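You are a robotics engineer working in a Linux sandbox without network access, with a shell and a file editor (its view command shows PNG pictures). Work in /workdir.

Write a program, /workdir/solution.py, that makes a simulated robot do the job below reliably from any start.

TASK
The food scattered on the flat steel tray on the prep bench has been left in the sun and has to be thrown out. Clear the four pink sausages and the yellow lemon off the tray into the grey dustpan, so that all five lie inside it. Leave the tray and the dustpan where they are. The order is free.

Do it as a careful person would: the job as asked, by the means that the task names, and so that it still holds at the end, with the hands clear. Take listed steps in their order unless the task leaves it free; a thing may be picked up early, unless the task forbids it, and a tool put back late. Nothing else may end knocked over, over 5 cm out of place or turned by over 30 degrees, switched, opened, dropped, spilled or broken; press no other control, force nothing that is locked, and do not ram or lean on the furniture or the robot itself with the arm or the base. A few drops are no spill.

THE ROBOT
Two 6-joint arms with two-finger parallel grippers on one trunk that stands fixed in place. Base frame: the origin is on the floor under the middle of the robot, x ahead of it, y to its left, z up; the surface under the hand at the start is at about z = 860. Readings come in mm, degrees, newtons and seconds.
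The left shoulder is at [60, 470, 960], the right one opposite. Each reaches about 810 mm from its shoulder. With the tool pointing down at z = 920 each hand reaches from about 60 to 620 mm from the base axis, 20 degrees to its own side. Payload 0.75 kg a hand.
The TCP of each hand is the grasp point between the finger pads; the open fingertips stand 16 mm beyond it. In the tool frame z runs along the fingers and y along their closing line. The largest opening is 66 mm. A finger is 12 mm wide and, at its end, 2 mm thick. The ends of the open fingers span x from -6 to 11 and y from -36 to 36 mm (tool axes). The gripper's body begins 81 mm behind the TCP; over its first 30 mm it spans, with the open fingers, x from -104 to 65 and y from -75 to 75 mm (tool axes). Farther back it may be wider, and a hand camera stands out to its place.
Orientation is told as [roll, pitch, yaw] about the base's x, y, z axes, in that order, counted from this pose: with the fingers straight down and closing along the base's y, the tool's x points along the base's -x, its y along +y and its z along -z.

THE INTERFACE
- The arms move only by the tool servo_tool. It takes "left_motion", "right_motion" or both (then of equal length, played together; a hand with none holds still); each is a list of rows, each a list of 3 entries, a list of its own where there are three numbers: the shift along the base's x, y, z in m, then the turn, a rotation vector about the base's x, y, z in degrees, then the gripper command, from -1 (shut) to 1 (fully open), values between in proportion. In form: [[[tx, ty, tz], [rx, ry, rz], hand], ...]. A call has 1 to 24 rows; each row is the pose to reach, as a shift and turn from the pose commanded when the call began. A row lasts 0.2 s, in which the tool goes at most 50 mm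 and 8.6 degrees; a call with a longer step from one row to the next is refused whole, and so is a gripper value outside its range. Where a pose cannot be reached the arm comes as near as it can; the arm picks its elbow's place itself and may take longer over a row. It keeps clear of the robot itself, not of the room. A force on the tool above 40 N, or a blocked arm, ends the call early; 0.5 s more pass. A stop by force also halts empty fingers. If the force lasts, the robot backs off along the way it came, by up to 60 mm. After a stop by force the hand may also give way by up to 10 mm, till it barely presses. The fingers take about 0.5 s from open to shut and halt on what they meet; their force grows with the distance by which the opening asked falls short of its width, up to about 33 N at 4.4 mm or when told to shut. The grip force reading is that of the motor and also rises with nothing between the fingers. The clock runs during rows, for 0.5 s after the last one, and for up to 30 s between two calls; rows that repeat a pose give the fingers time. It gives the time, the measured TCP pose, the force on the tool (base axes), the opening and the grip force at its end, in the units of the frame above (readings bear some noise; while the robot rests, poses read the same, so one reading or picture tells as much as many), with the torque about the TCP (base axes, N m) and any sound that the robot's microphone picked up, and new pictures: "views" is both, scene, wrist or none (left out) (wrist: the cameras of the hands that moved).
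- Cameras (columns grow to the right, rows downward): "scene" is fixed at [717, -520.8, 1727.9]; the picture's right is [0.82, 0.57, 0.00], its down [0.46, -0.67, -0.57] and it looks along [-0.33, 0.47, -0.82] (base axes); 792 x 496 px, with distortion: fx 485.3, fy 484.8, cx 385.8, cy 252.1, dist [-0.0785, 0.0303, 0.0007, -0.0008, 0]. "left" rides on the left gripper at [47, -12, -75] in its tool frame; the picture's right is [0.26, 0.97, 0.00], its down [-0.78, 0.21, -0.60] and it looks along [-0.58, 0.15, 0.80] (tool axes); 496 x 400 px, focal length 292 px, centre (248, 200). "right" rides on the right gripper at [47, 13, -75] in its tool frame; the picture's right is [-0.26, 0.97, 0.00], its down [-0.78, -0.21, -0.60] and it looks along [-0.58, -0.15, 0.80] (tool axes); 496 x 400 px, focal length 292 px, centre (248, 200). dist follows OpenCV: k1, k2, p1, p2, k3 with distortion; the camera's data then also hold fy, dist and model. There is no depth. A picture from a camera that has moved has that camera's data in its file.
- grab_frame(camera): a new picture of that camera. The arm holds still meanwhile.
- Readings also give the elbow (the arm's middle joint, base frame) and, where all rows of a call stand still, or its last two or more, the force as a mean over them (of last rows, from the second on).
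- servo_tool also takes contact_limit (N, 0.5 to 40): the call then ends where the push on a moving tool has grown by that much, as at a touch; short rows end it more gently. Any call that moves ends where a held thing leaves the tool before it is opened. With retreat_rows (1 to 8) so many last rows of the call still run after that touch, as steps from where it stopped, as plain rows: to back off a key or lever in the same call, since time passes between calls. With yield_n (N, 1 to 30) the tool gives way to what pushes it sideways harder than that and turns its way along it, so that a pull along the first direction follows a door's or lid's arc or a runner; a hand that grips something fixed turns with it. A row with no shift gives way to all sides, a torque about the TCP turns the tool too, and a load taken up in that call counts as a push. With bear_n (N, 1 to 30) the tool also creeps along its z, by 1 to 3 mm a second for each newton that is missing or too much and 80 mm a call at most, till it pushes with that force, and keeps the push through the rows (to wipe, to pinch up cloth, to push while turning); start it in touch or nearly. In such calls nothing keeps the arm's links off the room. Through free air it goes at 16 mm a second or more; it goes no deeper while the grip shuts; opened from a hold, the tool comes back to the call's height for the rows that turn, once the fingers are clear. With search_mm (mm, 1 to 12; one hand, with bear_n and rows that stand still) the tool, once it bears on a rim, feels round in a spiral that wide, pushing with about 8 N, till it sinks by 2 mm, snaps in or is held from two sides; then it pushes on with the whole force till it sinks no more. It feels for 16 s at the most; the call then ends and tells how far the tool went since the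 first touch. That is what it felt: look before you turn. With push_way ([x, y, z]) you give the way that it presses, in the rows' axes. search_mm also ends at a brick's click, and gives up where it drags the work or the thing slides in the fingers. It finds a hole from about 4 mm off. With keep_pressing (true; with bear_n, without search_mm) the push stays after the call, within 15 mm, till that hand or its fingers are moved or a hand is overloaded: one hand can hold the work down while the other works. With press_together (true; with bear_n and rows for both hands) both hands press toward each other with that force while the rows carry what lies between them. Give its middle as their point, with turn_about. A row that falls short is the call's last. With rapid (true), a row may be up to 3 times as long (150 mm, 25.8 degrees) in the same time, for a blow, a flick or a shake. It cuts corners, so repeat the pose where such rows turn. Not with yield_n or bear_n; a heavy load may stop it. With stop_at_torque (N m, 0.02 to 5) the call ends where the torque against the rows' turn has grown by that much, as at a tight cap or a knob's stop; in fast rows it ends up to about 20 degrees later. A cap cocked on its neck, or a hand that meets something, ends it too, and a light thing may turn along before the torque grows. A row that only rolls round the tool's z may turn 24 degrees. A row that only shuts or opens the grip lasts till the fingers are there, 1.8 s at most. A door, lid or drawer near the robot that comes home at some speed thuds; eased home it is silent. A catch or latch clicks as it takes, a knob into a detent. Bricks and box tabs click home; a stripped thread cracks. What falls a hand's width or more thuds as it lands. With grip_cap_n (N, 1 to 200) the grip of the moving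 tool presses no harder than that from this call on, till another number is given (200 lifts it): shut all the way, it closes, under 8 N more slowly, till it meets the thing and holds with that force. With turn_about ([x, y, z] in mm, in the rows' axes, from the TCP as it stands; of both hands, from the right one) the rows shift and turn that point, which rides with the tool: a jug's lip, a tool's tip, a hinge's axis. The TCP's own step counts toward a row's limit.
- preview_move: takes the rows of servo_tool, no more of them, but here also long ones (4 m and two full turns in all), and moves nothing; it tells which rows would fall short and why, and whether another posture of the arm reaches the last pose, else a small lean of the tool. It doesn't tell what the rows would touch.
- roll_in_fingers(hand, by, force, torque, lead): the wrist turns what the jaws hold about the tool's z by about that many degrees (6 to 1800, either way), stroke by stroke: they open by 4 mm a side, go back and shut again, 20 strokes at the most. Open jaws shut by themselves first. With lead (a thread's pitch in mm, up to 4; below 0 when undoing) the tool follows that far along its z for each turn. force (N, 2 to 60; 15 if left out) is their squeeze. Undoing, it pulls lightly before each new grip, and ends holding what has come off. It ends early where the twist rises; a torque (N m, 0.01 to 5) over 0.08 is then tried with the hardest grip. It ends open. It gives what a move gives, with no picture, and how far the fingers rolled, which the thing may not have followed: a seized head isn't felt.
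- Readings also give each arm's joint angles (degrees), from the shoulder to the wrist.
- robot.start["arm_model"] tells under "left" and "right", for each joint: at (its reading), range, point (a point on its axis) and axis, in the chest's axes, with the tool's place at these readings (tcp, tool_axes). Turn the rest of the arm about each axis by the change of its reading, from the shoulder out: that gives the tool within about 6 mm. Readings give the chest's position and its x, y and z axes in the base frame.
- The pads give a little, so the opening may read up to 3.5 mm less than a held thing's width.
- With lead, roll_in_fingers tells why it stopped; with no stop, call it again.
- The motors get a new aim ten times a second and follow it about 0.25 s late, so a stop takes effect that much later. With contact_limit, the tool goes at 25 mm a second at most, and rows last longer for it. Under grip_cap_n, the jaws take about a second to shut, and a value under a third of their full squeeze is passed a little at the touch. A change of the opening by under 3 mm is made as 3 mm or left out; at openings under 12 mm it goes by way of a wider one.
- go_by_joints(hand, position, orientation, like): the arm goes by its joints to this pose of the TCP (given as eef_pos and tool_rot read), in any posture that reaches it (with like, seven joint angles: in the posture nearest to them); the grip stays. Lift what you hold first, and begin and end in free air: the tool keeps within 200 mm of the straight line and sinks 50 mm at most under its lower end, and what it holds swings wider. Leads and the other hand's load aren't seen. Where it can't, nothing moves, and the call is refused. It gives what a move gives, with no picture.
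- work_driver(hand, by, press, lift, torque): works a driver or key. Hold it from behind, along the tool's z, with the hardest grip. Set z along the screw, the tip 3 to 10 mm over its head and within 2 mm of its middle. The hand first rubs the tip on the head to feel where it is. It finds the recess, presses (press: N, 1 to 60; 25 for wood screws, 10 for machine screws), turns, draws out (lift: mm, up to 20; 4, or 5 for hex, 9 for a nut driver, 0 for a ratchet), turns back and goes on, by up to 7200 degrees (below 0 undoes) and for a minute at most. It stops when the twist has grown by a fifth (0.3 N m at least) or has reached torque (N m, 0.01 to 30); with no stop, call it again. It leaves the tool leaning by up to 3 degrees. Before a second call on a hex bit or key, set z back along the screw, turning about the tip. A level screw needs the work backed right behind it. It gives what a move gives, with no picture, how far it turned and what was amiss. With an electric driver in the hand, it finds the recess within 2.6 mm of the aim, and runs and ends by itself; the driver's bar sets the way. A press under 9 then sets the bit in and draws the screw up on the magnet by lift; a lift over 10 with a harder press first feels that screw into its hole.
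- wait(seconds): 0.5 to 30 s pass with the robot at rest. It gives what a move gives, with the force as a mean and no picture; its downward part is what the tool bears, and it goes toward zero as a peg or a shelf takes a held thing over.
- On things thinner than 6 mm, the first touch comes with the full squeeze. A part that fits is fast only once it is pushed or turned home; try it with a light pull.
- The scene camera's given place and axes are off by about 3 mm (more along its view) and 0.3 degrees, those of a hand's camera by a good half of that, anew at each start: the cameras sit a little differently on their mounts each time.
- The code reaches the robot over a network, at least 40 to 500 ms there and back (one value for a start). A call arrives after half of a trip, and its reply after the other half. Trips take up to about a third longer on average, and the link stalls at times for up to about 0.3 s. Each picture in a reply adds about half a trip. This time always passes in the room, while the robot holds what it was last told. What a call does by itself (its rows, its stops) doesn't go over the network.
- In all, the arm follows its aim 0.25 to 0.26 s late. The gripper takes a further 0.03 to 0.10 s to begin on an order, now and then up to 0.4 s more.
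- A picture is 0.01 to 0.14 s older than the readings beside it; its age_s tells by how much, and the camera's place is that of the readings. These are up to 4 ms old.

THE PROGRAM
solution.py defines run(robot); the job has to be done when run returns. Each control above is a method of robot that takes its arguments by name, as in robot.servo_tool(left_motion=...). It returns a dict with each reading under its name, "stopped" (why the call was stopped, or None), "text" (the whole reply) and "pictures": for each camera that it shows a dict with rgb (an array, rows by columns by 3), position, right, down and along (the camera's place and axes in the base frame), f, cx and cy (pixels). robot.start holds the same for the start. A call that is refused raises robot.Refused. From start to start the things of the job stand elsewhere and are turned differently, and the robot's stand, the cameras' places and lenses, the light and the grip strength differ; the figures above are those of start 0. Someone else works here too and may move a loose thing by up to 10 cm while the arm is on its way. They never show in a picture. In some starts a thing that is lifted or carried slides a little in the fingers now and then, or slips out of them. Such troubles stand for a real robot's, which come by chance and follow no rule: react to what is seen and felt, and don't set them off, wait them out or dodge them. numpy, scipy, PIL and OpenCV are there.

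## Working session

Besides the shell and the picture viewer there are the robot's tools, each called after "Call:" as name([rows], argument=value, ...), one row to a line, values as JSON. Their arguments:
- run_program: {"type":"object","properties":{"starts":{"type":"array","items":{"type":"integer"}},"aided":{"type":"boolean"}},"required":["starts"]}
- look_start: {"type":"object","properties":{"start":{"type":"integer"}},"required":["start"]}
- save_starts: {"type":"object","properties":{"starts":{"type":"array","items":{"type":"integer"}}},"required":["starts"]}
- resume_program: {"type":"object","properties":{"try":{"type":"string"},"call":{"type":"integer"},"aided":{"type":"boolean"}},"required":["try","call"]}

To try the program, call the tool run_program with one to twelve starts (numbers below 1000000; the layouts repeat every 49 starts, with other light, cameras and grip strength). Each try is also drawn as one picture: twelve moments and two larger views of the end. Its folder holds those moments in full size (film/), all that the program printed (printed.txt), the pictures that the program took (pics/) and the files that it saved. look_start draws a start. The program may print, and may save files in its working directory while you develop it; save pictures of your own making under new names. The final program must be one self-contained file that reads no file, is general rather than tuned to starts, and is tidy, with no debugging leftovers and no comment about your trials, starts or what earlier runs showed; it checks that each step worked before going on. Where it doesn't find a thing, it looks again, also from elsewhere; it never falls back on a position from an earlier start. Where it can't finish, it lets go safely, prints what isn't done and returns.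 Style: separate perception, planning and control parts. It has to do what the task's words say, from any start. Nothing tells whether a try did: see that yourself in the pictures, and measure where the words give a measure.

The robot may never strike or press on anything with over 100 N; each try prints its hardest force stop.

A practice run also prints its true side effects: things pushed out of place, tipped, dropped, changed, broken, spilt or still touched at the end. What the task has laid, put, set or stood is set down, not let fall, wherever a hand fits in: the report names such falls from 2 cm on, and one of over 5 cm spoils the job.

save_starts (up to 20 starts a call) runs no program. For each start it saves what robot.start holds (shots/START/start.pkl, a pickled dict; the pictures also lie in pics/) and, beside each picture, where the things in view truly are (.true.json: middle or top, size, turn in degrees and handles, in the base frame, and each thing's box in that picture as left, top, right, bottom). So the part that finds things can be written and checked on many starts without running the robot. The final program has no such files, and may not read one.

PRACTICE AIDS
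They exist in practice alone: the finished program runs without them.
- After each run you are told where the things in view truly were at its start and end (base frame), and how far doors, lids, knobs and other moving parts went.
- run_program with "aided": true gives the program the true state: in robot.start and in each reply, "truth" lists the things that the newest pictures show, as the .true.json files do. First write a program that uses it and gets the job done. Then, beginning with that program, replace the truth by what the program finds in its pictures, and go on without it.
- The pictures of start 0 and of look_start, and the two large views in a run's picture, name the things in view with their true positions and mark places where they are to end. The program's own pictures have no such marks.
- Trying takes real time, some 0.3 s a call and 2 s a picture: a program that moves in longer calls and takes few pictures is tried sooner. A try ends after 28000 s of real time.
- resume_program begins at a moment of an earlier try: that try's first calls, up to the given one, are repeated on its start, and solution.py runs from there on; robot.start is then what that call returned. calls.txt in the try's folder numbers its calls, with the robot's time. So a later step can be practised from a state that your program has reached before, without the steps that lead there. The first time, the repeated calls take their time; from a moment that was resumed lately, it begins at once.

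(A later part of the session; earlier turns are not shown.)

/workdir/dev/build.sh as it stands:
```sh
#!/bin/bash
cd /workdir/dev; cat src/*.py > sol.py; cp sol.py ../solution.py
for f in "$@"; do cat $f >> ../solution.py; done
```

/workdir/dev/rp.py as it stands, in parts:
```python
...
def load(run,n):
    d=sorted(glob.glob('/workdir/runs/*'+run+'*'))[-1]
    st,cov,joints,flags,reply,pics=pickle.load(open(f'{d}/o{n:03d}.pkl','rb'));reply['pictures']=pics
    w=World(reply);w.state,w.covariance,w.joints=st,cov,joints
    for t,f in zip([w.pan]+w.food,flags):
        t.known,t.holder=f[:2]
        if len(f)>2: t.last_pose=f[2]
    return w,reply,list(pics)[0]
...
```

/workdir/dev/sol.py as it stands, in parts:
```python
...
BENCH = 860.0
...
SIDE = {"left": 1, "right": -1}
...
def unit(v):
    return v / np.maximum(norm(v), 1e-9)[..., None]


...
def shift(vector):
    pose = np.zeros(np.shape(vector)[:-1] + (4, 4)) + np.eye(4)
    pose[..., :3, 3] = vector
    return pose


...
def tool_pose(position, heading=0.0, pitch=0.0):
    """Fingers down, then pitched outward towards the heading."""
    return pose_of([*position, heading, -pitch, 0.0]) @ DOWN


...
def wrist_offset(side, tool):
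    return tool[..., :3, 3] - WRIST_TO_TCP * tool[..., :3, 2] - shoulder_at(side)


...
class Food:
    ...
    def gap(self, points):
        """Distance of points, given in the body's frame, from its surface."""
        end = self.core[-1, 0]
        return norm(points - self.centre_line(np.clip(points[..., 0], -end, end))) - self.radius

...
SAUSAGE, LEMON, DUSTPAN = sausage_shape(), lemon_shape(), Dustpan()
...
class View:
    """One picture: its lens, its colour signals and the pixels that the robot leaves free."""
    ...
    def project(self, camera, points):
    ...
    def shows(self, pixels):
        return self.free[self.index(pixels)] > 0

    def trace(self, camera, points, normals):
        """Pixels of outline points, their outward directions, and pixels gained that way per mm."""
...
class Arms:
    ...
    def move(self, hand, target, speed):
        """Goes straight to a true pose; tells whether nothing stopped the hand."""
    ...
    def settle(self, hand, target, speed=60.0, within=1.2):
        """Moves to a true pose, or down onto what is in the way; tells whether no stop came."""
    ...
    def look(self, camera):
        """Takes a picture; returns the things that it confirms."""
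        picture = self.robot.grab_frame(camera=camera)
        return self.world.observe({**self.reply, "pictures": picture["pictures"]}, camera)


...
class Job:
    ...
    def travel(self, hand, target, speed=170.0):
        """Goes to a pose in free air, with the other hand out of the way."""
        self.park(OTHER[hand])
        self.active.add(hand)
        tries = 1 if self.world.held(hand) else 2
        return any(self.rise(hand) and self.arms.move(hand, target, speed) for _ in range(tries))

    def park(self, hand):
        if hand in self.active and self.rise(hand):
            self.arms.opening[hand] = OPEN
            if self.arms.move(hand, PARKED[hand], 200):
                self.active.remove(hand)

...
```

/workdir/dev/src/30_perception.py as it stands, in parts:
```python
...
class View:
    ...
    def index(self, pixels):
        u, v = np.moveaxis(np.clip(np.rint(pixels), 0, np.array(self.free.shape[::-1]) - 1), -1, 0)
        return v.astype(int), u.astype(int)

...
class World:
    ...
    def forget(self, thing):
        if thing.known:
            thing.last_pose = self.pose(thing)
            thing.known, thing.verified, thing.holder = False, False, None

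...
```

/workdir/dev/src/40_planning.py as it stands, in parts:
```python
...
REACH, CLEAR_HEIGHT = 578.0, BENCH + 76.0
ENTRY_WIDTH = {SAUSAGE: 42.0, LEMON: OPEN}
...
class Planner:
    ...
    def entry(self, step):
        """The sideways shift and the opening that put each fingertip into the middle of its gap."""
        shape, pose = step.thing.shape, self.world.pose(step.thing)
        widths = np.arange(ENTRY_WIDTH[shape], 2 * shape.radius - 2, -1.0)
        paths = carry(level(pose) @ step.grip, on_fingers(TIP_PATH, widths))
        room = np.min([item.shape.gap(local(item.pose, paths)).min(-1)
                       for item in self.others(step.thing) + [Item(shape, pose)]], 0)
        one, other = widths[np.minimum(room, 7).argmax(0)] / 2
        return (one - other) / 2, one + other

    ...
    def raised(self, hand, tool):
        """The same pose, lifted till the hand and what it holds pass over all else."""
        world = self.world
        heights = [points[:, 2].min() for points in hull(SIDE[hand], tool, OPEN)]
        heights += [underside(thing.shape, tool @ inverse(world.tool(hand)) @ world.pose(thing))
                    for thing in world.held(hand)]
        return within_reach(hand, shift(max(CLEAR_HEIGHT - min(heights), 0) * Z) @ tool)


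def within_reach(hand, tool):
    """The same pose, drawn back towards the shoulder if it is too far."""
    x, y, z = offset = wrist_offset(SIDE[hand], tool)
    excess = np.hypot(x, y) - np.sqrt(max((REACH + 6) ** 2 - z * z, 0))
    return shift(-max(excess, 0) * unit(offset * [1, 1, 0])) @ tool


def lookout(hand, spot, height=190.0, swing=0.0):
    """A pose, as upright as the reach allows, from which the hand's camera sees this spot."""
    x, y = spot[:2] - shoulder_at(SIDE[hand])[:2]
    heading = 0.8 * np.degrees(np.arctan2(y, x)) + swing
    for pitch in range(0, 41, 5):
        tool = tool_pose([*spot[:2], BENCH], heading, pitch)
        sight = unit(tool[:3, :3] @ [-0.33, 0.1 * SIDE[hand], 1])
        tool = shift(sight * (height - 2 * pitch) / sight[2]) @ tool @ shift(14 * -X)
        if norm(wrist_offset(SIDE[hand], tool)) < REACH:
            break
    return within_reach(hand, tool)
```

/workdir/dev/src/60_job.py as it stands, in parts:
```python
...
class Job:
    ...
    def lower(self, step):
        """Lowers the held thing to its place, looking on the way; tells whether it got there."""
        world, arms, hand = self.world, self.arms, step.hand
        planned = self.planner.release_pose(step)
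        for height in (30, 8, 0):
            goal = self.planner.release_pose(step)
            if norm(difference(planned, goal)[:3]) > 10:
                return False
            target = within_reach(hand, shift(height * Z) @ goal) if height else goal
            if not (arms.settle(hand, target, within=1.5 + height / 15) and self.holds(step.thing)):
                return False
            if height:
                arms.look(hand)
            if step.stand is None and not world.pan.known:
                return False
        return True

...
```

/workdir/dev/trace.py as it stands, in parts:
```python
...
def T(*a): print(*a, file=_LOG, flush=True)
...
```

```bash
cd /workdir/dev; python - <<'EOF'
p='src/40_planning.py'; s=open(p).read()
s=s.replace('''        return within_reach(hand, shift(max(CLEAR_HEIGHT - min(heights), 0) * Z) @ tool)
''','''        return lifted(hand, tool, max(CLEAR_HEIGHT - min(heights), 0))
''')
old=s[s.index('def within_reach('):s.index('def lookout(')]
new='''def within_reach(hand, tool, most=np.inf):
    """The same pose, drawn back towards the shoulder by up to so much if it is too far."""
    x, y, z = offset = wrist_offset(SIDE[hand], tool)
    excess = np.hypot(x, y) - np.sqrt(max(REACH ** 2 - z * z, 0))
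    return shift(-np.clip(excess, 0, most) * unit(offset * [1, 1, 0])) @ tool


def lifted(hand, tool, height):
    return within_reach(hand, shift(height * Z) @ tool, height / 3)


'''
s=s.replace(old,new); open(p,'w').write(s)
p='src/60_job.py'; s=open(p).read()
s=s.replace('''            target = within_reach(hand, shift(height * Z) @ goal) if height else goal
''','''            target = lifted(hand, goal, height)
''')
open(p,'w').write(s)
EOF
awk 'length > 100 {print FILENAME":"FNR": "$0}' src/*.py; cat src/60_job.py | sed -n 1,20p
```

```text
src/10_geometry.py:102:     return (shift(shoulder_at(SIDE[hand])) @ turn(2, waist) @ turn(1, shoulder) @ shift(UPPER_ARM * Z)
src/20_shapes.py:120:         return [box(self.BACK, self.WALL_END, self.HALF - self.WALL, self.HALF, self.wall_height(x)),
src/30_perception.py:61:             for ends, radii in (((shoulder_at(SIDE[hand]), elbow), (45, 45)), ((elbow, wrist), (45, 45)),
src/30_perception.py:62:                                 ((wrist, palm), (60, 95)), ((palm, tip), (70, 35)), (across, (40, 30))):
src/30_perception.py:75:             cv2.fillConvexPoly(covered, cv2.convexHull(self.project(mount, part).astype(np.int32)), 1)
src/30_perception.py:123:         fine = np.clip(0.5 * (before - after) / np.minimum(before - 2 * at + after, -1e-6), -0.5, 0.5)
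src/30_perception.py:198:         self.state, self.covariance, self.seen, self.matched = state, covariance, Counter(), Counter()
src/30_perception.py:201:                 self.seen[thing], self.matched[thing] = len(offsets), weights @ (np.abs(offsets) < close)
src/30_perception.py:209:                 if seen >= (60 if thing.shape is DUSTPAN else 20) and self.matched[thing] < share * seen]
src/30_perception.py:212:         return [thing for thing, seen in self.seen.items() if self.matched[thing] > max(12, 0.45 * seen)]
src/30_perception.py:299:         return self.tool(view.camera, state) @ shift(state[self.mount_error[view.camera]]) @ view.mount
src/30_perception.py:302:         """Takes in new readings; the part of the error that depends on posture fades with travel."""
src/30_perception.py:350:         pixels = view.project(self.camera(view, state), carry(self.pose(thing, state), thing.shape.core))
src/30_perception.py:363:             clear = view.shows(view.project(camera, points)) & (sight[:, 2] > 0.55 * norm(sight) - 85)
src/30_perception.py:397:                         - self.sensitivity(lambda s: self.camera(view, s), state, slots, points, gains))
src/30_perception.py:402:             pixels, outward, gains = view.trace(mount, *finger_edges(view.width).outline(mount[:3, 3]))
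src/30_perception.py:423:                                        jacobian.T @ (trust * offsets) - prior @ (state - self.state))
src/30_perception.py:431:         spins = np.stack(np.meshgrid(angles, angles, angles[::2]), -1).reshape(-1, 3) @ camera[:3, :3].T
src/30_perception.py:446:                    for x, y, yaw in best_matches(plan, lip_pattern, -0.5, 3, 5) for flip in (0, 180)]
src/30_perception.py:477:             return sum((view.nearest_edges(thing.shape.signal, pixels, outward, 5, True)[1] - 0.5).sum()
src/30_perception.py:489:         grid = np.meshgrid(np.arange(-12, 13, 4), np.arange(-60, 61, 4), 0, np.arange(-6, 6.1, 1.5), 0, 0)
src/30_perception.py:492:         return poses[view.support(DARK, view.project(camera, carry(poses, points[clear])), outward).argmax()]
src/30_perception.py:495:         """Tries new guesses at a thing; adopts and returns a clearly better fit, else the given one."""
src/40_planning.py:21: FINGER_HULL = np.vstack([np.linspace(BLADE[0], KNUCKLE[0], 7), np.linspace(BLADE[0], BLADE[5], 7)[1:],
src/40_planning.py:34:     return carry(tool, on_fingers(FINGER_HULL, width).reshape(-1, 3)), carry(tool, LEFT_BODY_HULL * mirror)
src/40_planning.py:67:         faults += [lack(shape.gap(local(pose, points)).min(-1), room, 2.5) for shape, pose in others]
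src/40_planning.py:153:         sides = np.sign(spans[-1] - spans[1] + random.normal(0, 60) + random.normal(0, 30, len(spots)))
src/40_planning.py:159:             moves += [[15, 35, 0, *spots[index], 6, np.degrees(np.arctan2(y, x)) + swing, 0, 0, side]]
src/40_planning.py:182:             cost, moves = self.solve([moves, *fresh, *(self.varied(moves, random) for _ in range(30))])
src/40_planning.py:250:         packing = Packing(world.pose(world.pan), filter(self.in_pan, self.others(first)), loads, **bonds)
src/40_planning.py:287:         return cost, Step(hand, thing, flip, grip_pose(thing.shape, flip, moves[0, GRIP]), None), moves
src/40_planning.py:318:         seen, planned = inverse(self.world.tool(step.hand)) @ self.world.pose(step.thing), inverse(step.grip)
src/40_planning.py:328:         self.moves = packing.search(moves, self.random, effort if len(moves) == len(self.moves) else 3)[1]
src/50_control.py:28:     return np.r_[2 * outward + 0.05 * (radius - 370) * Z, 0.0043 * (radius - 315) * np.cross(outward, Z)]
src/50_control.py:92:             if norm(error[:3]) < within and norm(error[3:]) < 1 or error[2] < 0 and self.bears(hand):
src/60_job.py:185:         return self.see_pan(hand) and is_near(expected, world.pose(world.pan)) and self.hover(step, 0)
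src/60_job.py:266:         return "not seen in the dustpan: " + ", ".join(left) if left else "the last check wasn't made."
src/60_job.py:276:     print("The four sausages and the lemon lie in the dustpan." if done else "Not done: " + job.shortfall())
# ================================================================ the job

PARKED = {hand: tool_pose([250, 330 * SIDE[hand], 1120]) for hand in HANDS}
SEARCH_SPOTS = [(x, y) for y in (-90, 90, -250, 250) for x in (340, 580)]
DRAWN_BACK = 380.0
HELD_WIDTH = {SAUSAGE: (17.0, 30.0), LEMON: (46.0, 63.0)}
GRIP_FORCE = 12.0
MOST_STEPS = 24


def nearer_hand(spot):
    return "left" if spot[1] > 0 else "right"


def is_near(expected, pose):
    change = difference(expected, pose)
    return norm(change[:2]) < 12 and abs(change[5]) < 20


class Job:
```

```bash
cd /workdir/dev; python - <<'EOF'
import json,glob
t=json.load(open(glob.glob('/workdir/shots/0/pics/*scene*.true.json')[0]))
t=t if isinstance(t,list) else list(t.values())[-1]
print([x for x in t if 'tray' in str(x)][:1])
p='src/40_planning.py'; s=open(p).read()
s=s.replace('''        """The sideways shift and the opening that put each fingertip into the middle of its gap."""
        shape, pose = step.thing.shape, self.world.pose(step.thing)
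        widths = np.arange(ENTRY_WIDTH[shape], 2 * shape.radius - 2, -1.0)
''','''        """The sideways shift and the opening that put each fingertip into the middle of its gap.

        After a miss the fingers keep closer to the thing, as something unknown may be beside it.
        """
        shape, pose = step.thing.shape, self.world.pose(step.thing)
        widest = max(ENTRY_WIDTH[shape] - 8 * self.misses[step.thing], 2 * shape.radius + 4)
        widths = np.arange(widest, 2 * shape.radius - 2, -1.0)
''')
open(p,'w').write(s)
EOF
cat > x9.py <<'EOF'

# ---- fault injection: the outer sausages are first pushed against the tray's rim
_sv = Job.survey
def _survey(j):
    _sv(j); w = j.world
    S = sorted([t for t in w.food if t.shape is SAUSAGE], key=lambda t: w.pose(t)[1, 3])
    r = np.random.default_rng(int(abs(j.arms.robot.start['left_eef_pos'][0]) * 10))
    for t, s in ((S[0], -1), (S[3], 1)):
        p = w.pose(t)[:3, 3]; h = "right" if s < 0 else "left"
        a = tool_pose([p[0], p[1] - s * 26, BENCH + 24], -90 * s); j.arms.opening[h] = 50
        j.travel(h, shift(70 * Z) @ a); j.arms.look(h); j.arms.settle(h, shift(25 * Z) @ a); j.arms.settle(h, a)
        b = shift([0, s * (PUSH + r.uniform(-10, 3)), 0]) @ a
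        j.arms.settle(h, b, 20); j.arms.move(h, shift([0, -s * 8, 70]) @ b, 60); j.park(h)
    for t in w.food: w.forget(t); t.last_pose = None
    T("PUSHED"); _sv(j)
Job.survey = _survey
EOF
```

```text
[{'name': 'steel tray', 'centre': [350.0, -20.0, 870.0], 'size': [400.0, 280.0, 20.0], 'yaw': -90.0, 'tilt': 0, 'foot_top_z': [860.0, 880.0], 'box': [268, 164, 477, 346]}]
```

```bash
cd /workdir/dev; echo "PUSH = 61" >> x9.py; ./build.sh trace.py x9.py
```

```text
(no output)
```

Call:
run_program(starts=[98,100,102,104,107], aided=true)

```text
start 98: the program ran to its end; ended at 400 s after 281 calls; force stops 0; side effects: none; picture: runs/023_start98/film.png
truly, at the start (base frame, mm): lemon middle [340.0, -15.0, 892.0], turned 0.0 degrees; dustpan middle [635.0, -61.0, 892.0], turned 93.0 degrees; sausage middle [350.0, -140.0, 876.0], turned 2.0 degrees; sausage middle [360.0, -80.0, 876.0], turned -2.0 degrees; sausage middle [345.0, 45.0, 876.0], turned 2.0 degrees; sausage middle [350.0, 100.0, 876.0], turned 0.0 degrees; steel tray middle [350.0, -20.0, 870.0], turned -90.0 degrees; potato middle [370.0, 280.0, 886.0], turned 0.0 degrees
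truly, at the end (base frame, mm): lemon middle [558.0, 20.0, 892.0], turned -3.0 degrees; dustpan middle [635.0, -60.0, 892.0], turned 93.0 degrees; sausage middle [582.0, -56.0, 876.0], turned -5.0 degrees; sausage middle [670.0, -1.0, 876.0], turned -23.0 degrees; sausage middle [643.0, -38.0, 876.0], turned -32.0 degrees; sausage middle [663.0, 38.0, 877.0], turned -17.0 degrees; potato middle [370.0, 280.0, 886.0], turned 0.0 degrees; serving spoon middle [330.0, 700.0, 871.0], turned -90.0 degrees; berry bowl middle [570.0, 485.0, 894.0], turned -90.0 degrees; steel tray middle [360.0, 1.0, 870.0], turned -93.0 degrees; small enamel baking dish middle [625.0, 325.0, 890.0], turned 0.0 degrees
truly, parts that move: middle bench drawer slides from 0 (shut) to 360 (open) mm: 0 at the start, 0 to 0 on the way, 0 at the end; dial turns from 0 (shut) to 355 (open) degrees: 0 at the start, 0 to 0 on the way, 0 at the end
The four sausages and the lemon lie in the dustpan.

start 100: the program ran to its end; ended at 308 s after 238 calls; force stops 0; side effects: none; picture: runs/023_start100/film.png
truly, at the start (base frame, mm): lemon middle [340.0, -65.0, 892.0], turned 0.0 degrees; dustpan middle [676.0, -24.0, 892.0], turned -94.0 degrees; sausage middle [350.0, -190.0, 876.0], turned 2.0 degrees; sausage middle [360.0, -130.0, 876.0], turned -2.0 degrees; sausage middle [345.0, -5.0, 876.0], turned 2.0 degrees; sausage middle [350.0, 50.0, 876.0], turned 0.0 degrees; steel tray middle [350.0, -70.0, 870.0], turned -90.0 degrees; potato middle [370.0, 230.0, 886.0], turned 0.0 degrees
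truly, at the end (base frame, mm): lemon middle [599.0, -110.0, 892.0], turned 11.0 degrees; dustpan middle [676.0, -27.0, 892.0], turned -94.0 degrees; sausage middle [711.0, -95.0, 876.0], turned 5.0 degrees; sausage middle [611.0, -37.0, 876.0], turned 28.0 degrees; sausage middle [708.0, -132.0, 877.0], turned -4.0 degrees; sausage middle [675.0, -57.0, 876.0], turned 8.0 degrees; potato middle [370.0, 230.0, 886.0], turned 0.0 degrees; serving spoon middle [330.0, 650.0, 871.0], turned -90.0 degrees; steel tray middle [360.0, -66.0, 870.0], turned -90.0 degrees; berry bowl middle [570.0, 435.0, 894.0], turned -90.0 degrees
truly, parts that move: middle bench drawer slides from 0 (shut) to 360 (open) mm: 0 at the start, 0 to 0 on the way, 0 at the end; igniter button slides from 0 (shut) to 6 (open) mm: -0 at the start, -0 to -0 on the way, -0 at the end; dial turns from 0 (shut) to 355 (open) degrees: 0 at the start, 0 to 0 on the way, 0 at the end
The four sausages and the lemon lie in the dustpan.

start 102: the program ran to its end; ended at 414 s after 231 calls; force stops 0; side effects: none; picture: runs/023_start102/film.png
truly, at the start (base frame, mm): lemon middle [340.0, 35.0, 892.0], turned 0.0 degrees; dustpan middle [653.0, -59.0, 892.0], turned 88.0 degrees; sausage middle [350.0, -90.0, 876.0], turned 2.0 degrees; sausage middle [360.0, -30.0, 876.0], turned -2.0 degrees; sausage middle [345.0, 95.0, 876.0], turned 2.0 degrees; sausage middle [350.0, 150.0, 876.0], turned 0.0 degrees; steel tray middle [350.0, 30.0, 870.0], turned -90.0 degrees; potato middle [370.0, 330.0, 886.0], turned 0.0 degrees; small enamel baking dish middle [625.0, 375.0, 890.0], turned 0.0 degrees
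truly, at the end (base frame, mm): lemon middle [572.0, 19.0, 892.0], turned -71.0 degrees; dustpan middle [653.0, -60.0, 892.0], turned 89.0 degrees; sausage middle [604.0, -56.0, 876.0], turned -22.0 degrees; sausage middle [651.0, 23.0, 876.0], turned -43.0 degrees; sausage middle [711.0, 32.0, 877.0], turned -26.0 degrees; sausage middle [654.0, -28.0, 876.0], turned -55.0 degrees; potato middle [370.0, 330.0, 886.0], turned 0.0 degrees; steel tray middle [351.0, 36.0, 870.0], turned -90.0 degrees; berry bowl middle [570.0, 535.0, 894.0], turned -90.0 degrees; small enamel baking dish middle [625.0, 375.0, 890.0], turned 0.0 degrees; igniter button middle [500.0, -550.0, 812.0], slid to -0.0 (shut 0.0, open 6.0)
truly, parts that move: dial turns from 0 (shut) to 355 (open) degrees: 0 at the start, 0 to 0 on the way, 0 at the end; igniter button slides from 0 (shut) to 6 (open) mm: -0 at the start, -0 to -0 on the way, -0 at the end
The four sausages and the lemon lie in the dustpan.

start 104: the program ran to its end; ended at 484 s after 290 calls; force stops 0; side effects: none; picture: runs/023_start104/film.png
truly, at the start (base frame, mm): lemon middle [340.0, 35.0, 892.0], turned 0.0 degrees; dustpan middle [633.0, 70.0, 892.0], turned 89.0 degrees; sausage middle [350.0, -90.0, 876.0], turned 2.0 degrees; sausage middle [360.0, -30.0, 876.0], turned -2.0 degrees; sausage middle [345.0, 95.0, 876.0], turned 2.0 degrees; sausage middle [350.0, 150.0, 876.0], turned 0.0 degrees; potato middle [370.0, 330.0, 886.0], turned 0.0 degrees; steel tray middle [350.0, 30.0, 870.0], turned -90.0 degrees; small enamel baking dish middle [625.0, 375.0, 890.0], turned 0.0 degrees
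truly, at the end (base frame, mm): lemon middle [685.0, 109.0, 892.0], turned -26.0 degrees; dustpan middle [633.0, 70.0, 892.0], turned 89.0 degrees; sausage middle [581.0, 104.0, 876.0], turned -9.0 degrees; sausage middle [592.0, 64.0, 876.0], turned -9.0 degrees; sausage middle [581.0, 141.0, 876.0], turned -15.0 degrees; sausage middle [654.0, 169.0, 877.0], turned -14.0 degrees; potato middle [370.0, 330.0, 886.0], turned 0.0 degrees; steel tray middle [355.0, 38.0, 870.0], turned -90.0 degrees
truly, parts that move: igniter button slides from 0 (shut) to 6 (open) mm: -0 at the start, -0 to -0 on the way, -0 at the end; dial turns from 0 (shut) to 355 (open) degrees: 0 at the start, 0 to 0 on the way, 0 at the end; middle bench drawer slides from 0 (shut) to 360 (open) mm: 0 at the start, 0 to 0 on the way, 0 at the end
The four sausages and the lemon lie in the dustpan.

start 107: the program ran to its end; ended at 1107 s after 432 calls; force stops 0; side effects: rack tray was pushed out of place; dustpan was pushed out of place; rack tray was to be left alone; picture: runs/023_start107/film.png
truly, at the start (base frame, mm): lemon middle [340.0, 35.0, 892.0], turned 0.0 degrees; dustpan middle [665.0, 40.0, 892.0], turned 79.0 degrees; sausage middle [350.0, -90.0, 876.0], turned 2.0 degrees; sausage middle [360.0, -30.0, 876.0], turned -2.0 degrees; sausage middle [345.0, 95.0, 876.0], turned 2.0 degrees; sausage middle [350.0, 150.0, 876.0], turned 0.0 degrees; steel tray middle [350.0, 30.0, 870.0], turned -90.0 degrees; potato middle [370.0, 330.0, 886.0], turned 0.0 degrees
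truly, at the end (base frame, mm): lemon middle [265.0, -157.0, 889.0], turned -19.0 degrees; dustpan middle [724.0, 21.0, 892.0], turned 91.0 degrees; sausage middle [745.0, 120.0, 877.0], turned 174.0 degrees; sausage middle [729.0, 71.0, 878.0], turned 171.0 degrees; sausage middle [668.0, 2.0, 876.0], turned -9.0 degrees; sausage middle [403.0, 112.0, 878.0], turned -29.0 degrees; potato middle [370.0, 330.0, 886.0], turned 0.0 degrees; steel tray middle [329.0, -54.0, 870.0], turned -115.0 degrees; small enamel baking dish middle [625.0, 375.0, 890.0], turned 0.0 degrees; igniter button middle [500.0, -550.0, 812.0], slid to -0.0 (shut 0.0, open 6.0)
truly, parts that move: dial turns from 0 (shut) to 355 (open) degrees: 0 at the start, 0 to 0 on the way, 0 at the end; right bench drawer slides from 0 (shut) to 360 (open) mm: 0 at the start, 0 to 0 on the way, 0 at the end; igniter button slides from 0 (shut) to 6 (open) mm: -0 at the start, -0 to -0 on the way, -0 at the end
Not done: not seen in the dustpan: lemon, sausage
```

```bash
cd /workdir/dev; python mv.py 023 | cut -c1-900; cd ../runs; for s in 98 100 102 104 107; do echo "== $s  pushed before look $(sed -n '/PUSHED/,$p' 023_start$s/trace.txt | grep -m1 -o 'look [0-9]*')"; sed -n '/PUSHED/,$p' 023_start$s/trace.txt | awk '/^  look/{k=$2} /^STEP/{printf "\n[%s] %s %s %s %s%s", k,$2,$3,$4,$5, ($0~/relay/?" relay":"")} /entry/{e=$2"/"$3} /^APPROACH ->/{printf " e=%s %s", e,$3; e=""} /^(AIM|LOWER) -> False/{printf " %s-", $1} /stopped/{printf " STOP(%s)", ($0~/left the tool/?"slip":"force")}' | paste -sd';'; done
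```

```text
023_start100 6-7:s(0,-56,0) 7-8:s(-1,53,0) 14-15:s(3,1,0) 14-15:l(8,-11,0) 15-16:s(2,-2,0) 15-16:s(1,-3,0) 15-16:l(3,-2,0) 15-16:s(3,-2,0) 15-16:s(4,-2,0) 15-16:s(5,-3,0) 46-47:s(2,2,0) 46-47:s(2,2,0) 46-47:l(2,3,0) 46-47:s(4,2,0) 47-48:s(1,4,0) 47-48:s(4,1,0) 47-48:l(2,4,0) 47-48:s(2,4,0) 58-59:l(1,3,0) 77-78:l*(2,6,-11)
023_start102 6-7:s(0,-58,0) 7-8:s(0,56,0) 14-15:s(1,4,0) 14-15:s(0,5,0) 14-15:s(0,5,0) 14-15:s(-1,5,0) 14-15:s(-2,5,0) 14-15:l(6,-6,0) 18-19:s(3,2,0) 19-20:l(0,3,0) 19-20:s(0,3,0) 19-20:s(-1,3,0) 19-20:s(-8,4,0) 37-38:s(0,5,1) 43-44:s*(6,-3,-17) 67-68:s*(5,-7,-18)
023_start104 6-7:s(0,-61,0) 7-8:s(-1,54,0) 22-23:s(3,-2,0) 22-23:s(4,-2,0) 26-27:l(6,-11,0) 28-29:s(0,3,0) 28-29:s(0,3,0) 28-29:l(-1,3,0) 28-29:s(-1,3,0) 40-41:s(-1,3,0) 51-52:l(2,3,0) 64-65:l(0,6,0) 64-65:s(0,6,1) 64-65:s(1,6,0) 72-73:s(3,2,0) 73-74:s(3,-1,0) 82-83:s(0,3,0)
023_start107 6-7:s(0,-56,0) 7-8:s(0,57,0) 16-17:s(1,-4,0) 16-17:s(1,-4,0) 16-17:l(1,-5,0) 16-17:s(1,-5,0) 16-17:s(1,-5,0) 17-18:s(1,4,3) 17-18:s(2,-28,18) 17-18:s(0,3,34) 17-18:s(-1,1,46) 17-18:l(5,-59,26) 18-19:d(59,-19,0) 18-19:s(73,-20,1) 18-19:s(90,-96,-9) 18-19:l(115,-84,-12) 18-19:s(205,-72,5) 18-19:s(253,-89,5) 20-21:s(-149,-52,4) 20-21:s(-99,141,41) 20-21:s(-345,-237,-48) 20-21:l(-193,-61,-1) 20-21:s(-225,-31,-2) 34-35:s(0,14,-3) 34-35:s(-1,15,-8) 34-35:l(5,24,-15) 34-35:s(-4,18,-38) 34-35:s*(-10,22,-75) 34-35:s(11,71,-49) 49-50:s(-1,-3,0) 51-52:s*(105,-33,-63) 63-64:l(-2,2,0) 64-65:l(-4,3,0) 65-66:s(3,5,0) 66-67:l(0,-17,-1) 76-77:s(-17,0,0) 83-84:s(-27,5,2) 91-92:s*(-25,2,-70) 97-98:s(1,-7,1) 103-104:s*(4,-5,-18) 118-119:s*(-1,-26,-33) 122-123:l(0,-3,0) 122-123:s(2,-4,0) 122-123:s(5,-4,0) 123-125:s(-3,2,0) 128-129:s(3,-1,0) 128-129:s(6,-1,1) 129-130:s(0,4,0) 129-130:l(1,4,0) 129
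023_start98 6-7:s(0,-58,0) 7-8:l(6,-10,0) 7-8:s(0,62,0) 14-15:l(3,-1,0) 14-15:s(3,-1,0) 14-15:s(4,-1,0) 17-18:l(2,-2,0) 17-18:s(2,-2,0) 17-18:s(3,-2,0) 17-18:s(3,-2,0) 17-18:s(5,-2,0) 22-23:s(0,4,0) 28-29:s*(1,-8,-11) 45-46:l(2,-2,0) 45-46:s(3,-2,0) 55-56:s(-1,5,0) 55-56:l(-1,6,0) 55-56:s(-1,6,0) 58-59:s(-1,3,0) 61-62:s(0,3,0) 61-62:l(-1,3,0) 67-68:l(1,2,-2) 68-69:l(4,7,0) 68-69:s(4,8,0) 68-69:s(8,5,0) 72-73:s(5,-1,0) 90-91:l*(2,-9,-11)
== 98  pushed before look look 8
;[11] left sausage 1 0 e= False;[14] left sausage 1 0 e=0.0/34.0 False;[17] left sausage 3 0 e= True;[29] left sausage 4 0 e=-0.25/41.5 True;[41] right sausage 2 0 e= True;[52] left sausage 1 0 e=0.0/27.7 False;[55] left sausage 1 0 e=0.0/27.7 False;[58] left sausage 1 0 e=0.0/27.7 False;[61] left sausage 1 0 e=0.0/27.7 False;[64] left sausage 1 0 e=0.0/27.7 False;[68] left sausage 1 0 e=0.0/27.7 True;[79] left lemon 0 0 e= True
== 100  pushed before look look 8
;[11] right sausage 4 0 e= False;[15] right sausage 4 0 e=0.0/34.0 True;[27] right sausage 1 0 e= True;[39] right sausage 3 0 e= False;[42] right sausage 3 0 e=0.0/34.0 True;[54] right sausage 2 0 e=-2.0/38.0 True;[66] right lemon 0 180 e= True
== 102  pushed before look look 8
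;[11] left sausage 3 0 e= False;[14] left sausage 3 0 e=0.0/34.0 True STOP(slip) AIM-;[20] left sausage 3 0 e=0.0/34.0 True;[32] left sausage 1 0 e= True;[44] left sausage 2 0 e=-1.75/38.5 True;[56] left sausage 4 0 e= True;[68] left lemon 0 0 e= True
== 104  pushed before look look 8
;[18] left sausage 4 0 e= False;[22] left sausage 4 0 e=0.0/34.0 True;[35] left sausage 1 0 e= True;[47] left sausage 2 0 e=-1.5/39.0 True;[59] right sausage 3 0 relay e= True;[65] right sausage 3 0 relay e=0.0/34.0 False;[68] right sausage 3 0 relay e=0.0/27.7 True;[78] left sausage 3 0 e=0.0/27.7 True;[90] left lemon 0 180 e= True
== 107  pushed before look look 8
;[11] left sausage 3 0 e= True AIM- AIM- AIM- AIM- AIM-;[43] left sausage 1 0 e= False;[44] left sausage 3 180 e= True STOP(slip) AIM-;[52] left sausage 3 0 e= False;[53] left sausage 1 180 e= False;[54] left sausage 3 0 relay e=0.0/34.0 False;[56] right sausage 2 180 relay e=4.25/33.5 False;[60] right sausage 4 180 relay e=-4.0/34.0 True;[70] left sausage 4 180 e= True STOP(slip) AIM-;[77] left sausage 4 180 e= True STOP(slip) AIM-;[84] left sausage 4 180 e= True STOP(slip) AIM-;[92] left sausage 4 180 e= True;[104] left sausage 1 180 relay e=0.0/27.7 False;[106] right sausage 2 0 relay e= False;[107] left sausage 3 0 e=0.0/27.7 True;[119] left sausage 1 0 e=0.0/27.7 False;[123] left sausage 2 180 e= False;[124] left sausage 1 0 e=0.0/27.7 True STOP(slip) AIM-;[130] left sausage 1 0 e=0.0/27.7 False;[134] right sausage 2 180 relay e=0.0/27.7 True;[144] left sausage 2 180 e=0.0/27.7 True;[156] left sausage 1 180 e=0.0/27.7 False;[158] left sausage 1 0 e= False;[159] left sausage 1 180 e=0.0/27.7 False
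```

View /workdir/runs/023_start107/film.png

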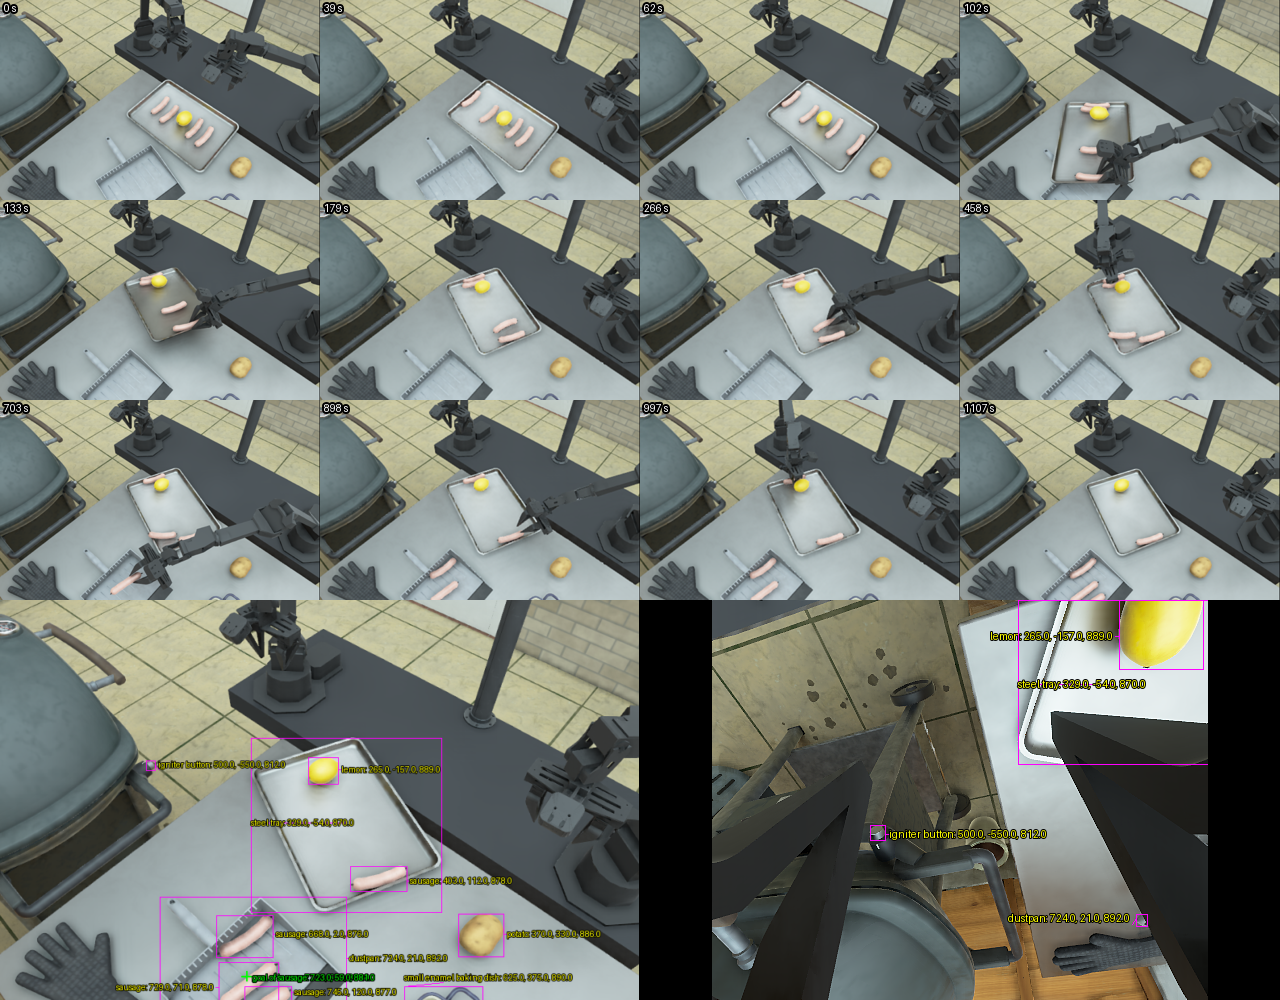

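```bash
cd /workdir/dev; ./build.sh; cat > tr0.py <<'EOF'
from sol import *; import pickle,json,glob
ims=[];prof=[]
for k in range(30):
    r=pickle.load(open(f'/workdir/shots/{k}/start.pkl','rb'));v=View(r,'scene')
    t=json.load(open(glob.glob(f'/workdir/shots/{k}/pics/*scene*.true.json')[0]));t=t if isinstance(t,list) else list(t.values())[-1]
    c=[x for x in t if 'tray' in x['name']][0]['centre']
    g=np.dstack(np.meshgrid(np.arange(-240,241,1.5),np.arange(-180,181,1.5)))[...,::-1];P=np.dstack([g+c[:2],np.full(g.shape[:2],878.)])
    px=v.project(v.given,P).astype(np.float32);im=cv2.remap(r['pictures']['scene']['rgb'][...,::-1].copy(),px,None,cv2.INTER_LINEAR)
    im[~v.shows(px)]//=2;cv2.putText(im,str(k),(3,18),0,0.6,(0,255,255),1);ims.append(im)
cv2.imwrite('m0.png',np.vstack([np.hstack(ims[i:i+5]) for i in range(0,20,5)]))
EOF
python tr0.py; sed -n '/PUSHED/,$p' ../runs/023_start107/trace.txt | sed -n '/^APPROACH/,/look 18/p' | head -40 | grep -v "vs truth" | cut -c1-150; python - <<'EOF'
import re
for s in (98,100,102,104):
    t=open(f'/workdir/runs/023_start{s}/trace.txt').read();t=t[t.index('PUSHED'):]
    for m in re.finditer(r'(STEP[^\n]*)\n(?:(?!STEP).)*?(  move[^\n]*)\nAPPROACH -> False',t,re.S): print(s,m[1][5:55],m[2][7:110])
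EOF
```

```text
APPROACH
  move l to [274.7 201.2 954.5] err [-3.1 -0.   3.6 -0.6 -1.2 -1.6] F [  4.9 -13.6  -2. ] w 65.9 d 317 
  look 12 left t=83 cpu=0.1 ...++. [ 0.6 -0.5  0.1  0.  -0.1  0. ]
  move l to [291.4 203.9 917.8] err [-0.2  1.6 -0.   0.1 -0.4 -0.7] F [-1.3 -2.6  6.5] w 41.9 d 307 
  look 13 left t=84 cpu=0.1 ...++. [ 0.   0.  -0.1 -0.  -0.  -0. ]
  move l to [307.3 205.6 901.7] err [-1.   1.7 -0.6  0.2 -0.1 -0.4] F [-5.3 10.2  2.1] w 41.9 d 308 
  look 14 left t=86 cpu=0.2 ....+. [-0.1 -0.   0.2  0.   0.  -0. ]
  move l to [315.4 206.8 893.7] err [-0.4  1.8 -0.7 -0.1  0.2 -0.2] F [-5.4 10.5  2.1] w 41.9 d 309 
  look 15 left t=87 cpu=0.1 ....+. [ 0.   0.   0.1 -0.   0.   0. ]
  move l to [322.5 208.  885.8] err [ 0.8  0.8 -0.2  0.   0.1  0.2] F [-6.4 10.7  3. ] w 41.9 d 310 
  look 16 left t=88 cpu=0.1 ....+. [-0.  0.  0. -0.  0. -0.]
APPROACH -> True
  grip l 0 {'grip_cap_n': 12.0} -> 29.1 11.8 
  look 17 left t=95 cpu=0.1 ....+. [ 0.  0. -0.  0.  0.  0.]
     inhand [ 10.8  -4.2 -24.8 -14.5  44.   -9.5]
AIM
  move l to [324.2 208.4 958.2] err [-1.4 -1.7 -3.4  0.4  0.6 -0.2] F [  1.1  -1.2 -14.5] w 28.2 d 336 
  look 18 left t=97 cpu=0.2 ....+. [ 0. -0. -0.  0.  0.  0.]
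APPROACH
  move r to [ 250. -330. 1120.] err [ 0.9 -1.9 -3.4 -0.3 -0.4 -0.1] F [-0.5  2.3 -9. ] w 65.9 d 430 
  move l to [309.9 146.9 959.9] err [-1.8 -0.2  3.8 -0.5 -0.5 -0.9] F [ 0.4 -2.1  6.5] w 65.9 d 318 
  look 44 left t=224 cpu=1.0 ..+.+. [ 0.4 -0.7  0.1 -0.1 -0.1  0.1]
APPROACH -> False
   search n=5 side=None cost=14.9 worst=1.4 [  17.9   45.    -3.6   10.7   56.2    5.8 -113.5   -1.3  -24.4    1. ]
   search n=5 side=1 cost=15.0 worst=1.4 [  19.9   45.    -3.     4.7   54.7    7.  -109.7   -2.2  -26.5    1. ]
STEP left sausage 3 180 at [359.1  55.3 876.8 161.1  -0.5   0.3]  cpu=26
    [[  19.9   45.    -3.     4.7   54.7    7.  -109.7   -2.2  -26.5    1. ]
     [  33.    45.    -2.7   60.1  -24.4   14.  -100.1    7.8  -18.8    1. ]
     [  33.    45.    -8.7   25.9   16.7    8.6 -107.8    4.   -18.4    1. ]
     [  33.    45.   -12.2   99.4  -31.9    5.2 -106.8    6.6   -6.4    1. ]
     [   0.    32.    -7.5   86.9   71.8    1.   -57.1    1.   -21.9    1. ]]
APPROACH
  move l to [292.8  84.6 955.6] err [-1.7  3.3  0.7  0.1 -0.  -0.4] F [-3.4 13.4 -2. ] w 65.9 d 361 
98 left sausage 1 0 at [344.7 164.2 876.6   0.8   0.1 l to [301.5 164.7 894. ] err [-0.7 -2.7  6.6 -0.3 -0.7 -0.9] F [-6.8  3.  14.8] w 42.3 d 347 
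98 left sausage 1 0 at [346.  164.4 876.4  -0.8   0.5 l to [305.  164.5 894.1] err [ 2.8 -1.4  6.1 -0.  -0.9 -0.6] F [ 0. -4. 12.] w 33.9 d 345 
98 left sausage 1 0 at [356.8 159.  876.6  -2.    0.2 l to [332.8 161.  893.5] err [ 0.4 -2.7  3.9 -0.5 -0.4 -0.5] F [-0.9 -2.1 12.5] w 25.8 d 336 
98 left sausage 1 0 at [359.1 156.3 876.3  -1.4  -0.1 l to [333.5 165.7 893.7] err [ 0.4 -2.3  3.6 -0.2 -0.5 -0.6] F [-1.7 -5.9 11.9] w 26.4 d 332 
98 left sausage 1 0 at [359.1 161.1 876.5  -1.2  -0.1 l to [334.4 168.1 893.8] err [ 1.2 -2.9  3.3 -0.1 -0.4 -1. ] F [-1.6 -8.6 12.3] w 26.4 d 332 
98 left sausage 1 0 at [360.  163.8 876.6  -0.5  -0.1 l to [333.8 169.3 893.8] err [ 0.2 -2.9  1.9 -0.5 -0.3 -0.4] F [-2.7 -3.9 11.1] w 27.8 d 333 
98 left sausage 1 0 at [359.  165.7 876.6   0.9  -0.2 l to [346.5 172.3 886. ] err [-0.5 -0.9  5.3 -0.4 -0.5 -0.6] F [-9.6  4.7 15. ] w 27.0 d 334 
100 right sausage 4 0 at [ 345.6 -244.   875.8   -1.2  r to [ 325.4 -242.3  885.6] err [ 0.3  2.8  5.9  1.  -0.9  0. ] F [-12.2  -6.2  16.5] w 41.6 d 255 
100 right sausage 3 0 at [347.  100.6 876.5   0.8  -0. r to [325.4 102.6 894.7] err [ 0.1  1.5  2.2  0.5 -0.6  0. ] F [ 1.5 21.5 11.7] w 41.8 d 577 
102 left sausage 3 0 at [348.2 205.3 876.3  -0.2  -0.1 l to [302.5 209.  893.4] err [ 0.1 -2.3  2.4 -0.3 -0.2 -0.4] F [-1.9 -2.6 15. ] w 40.9 d 288 
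104 left sausage 4 0 at [353.4 202.  876.1  -1.    0.  l to [348.2 205.9 887.4] err [ 0.6 -3.1 10.5 -1.  -1.2 -0.4] F [-5.5 -0.8 25.6] w 42.6 d 356 
104 right sausage 3 0 at [ 355.1 -141.6  876.1   -1.2  r to [ 332.3 -139.3  894.6] err [ 1.   0.8  2.9  0.1 -0.3  0.2] F [-4.1 -2.1 15.2] w 34.0 d 365 
```

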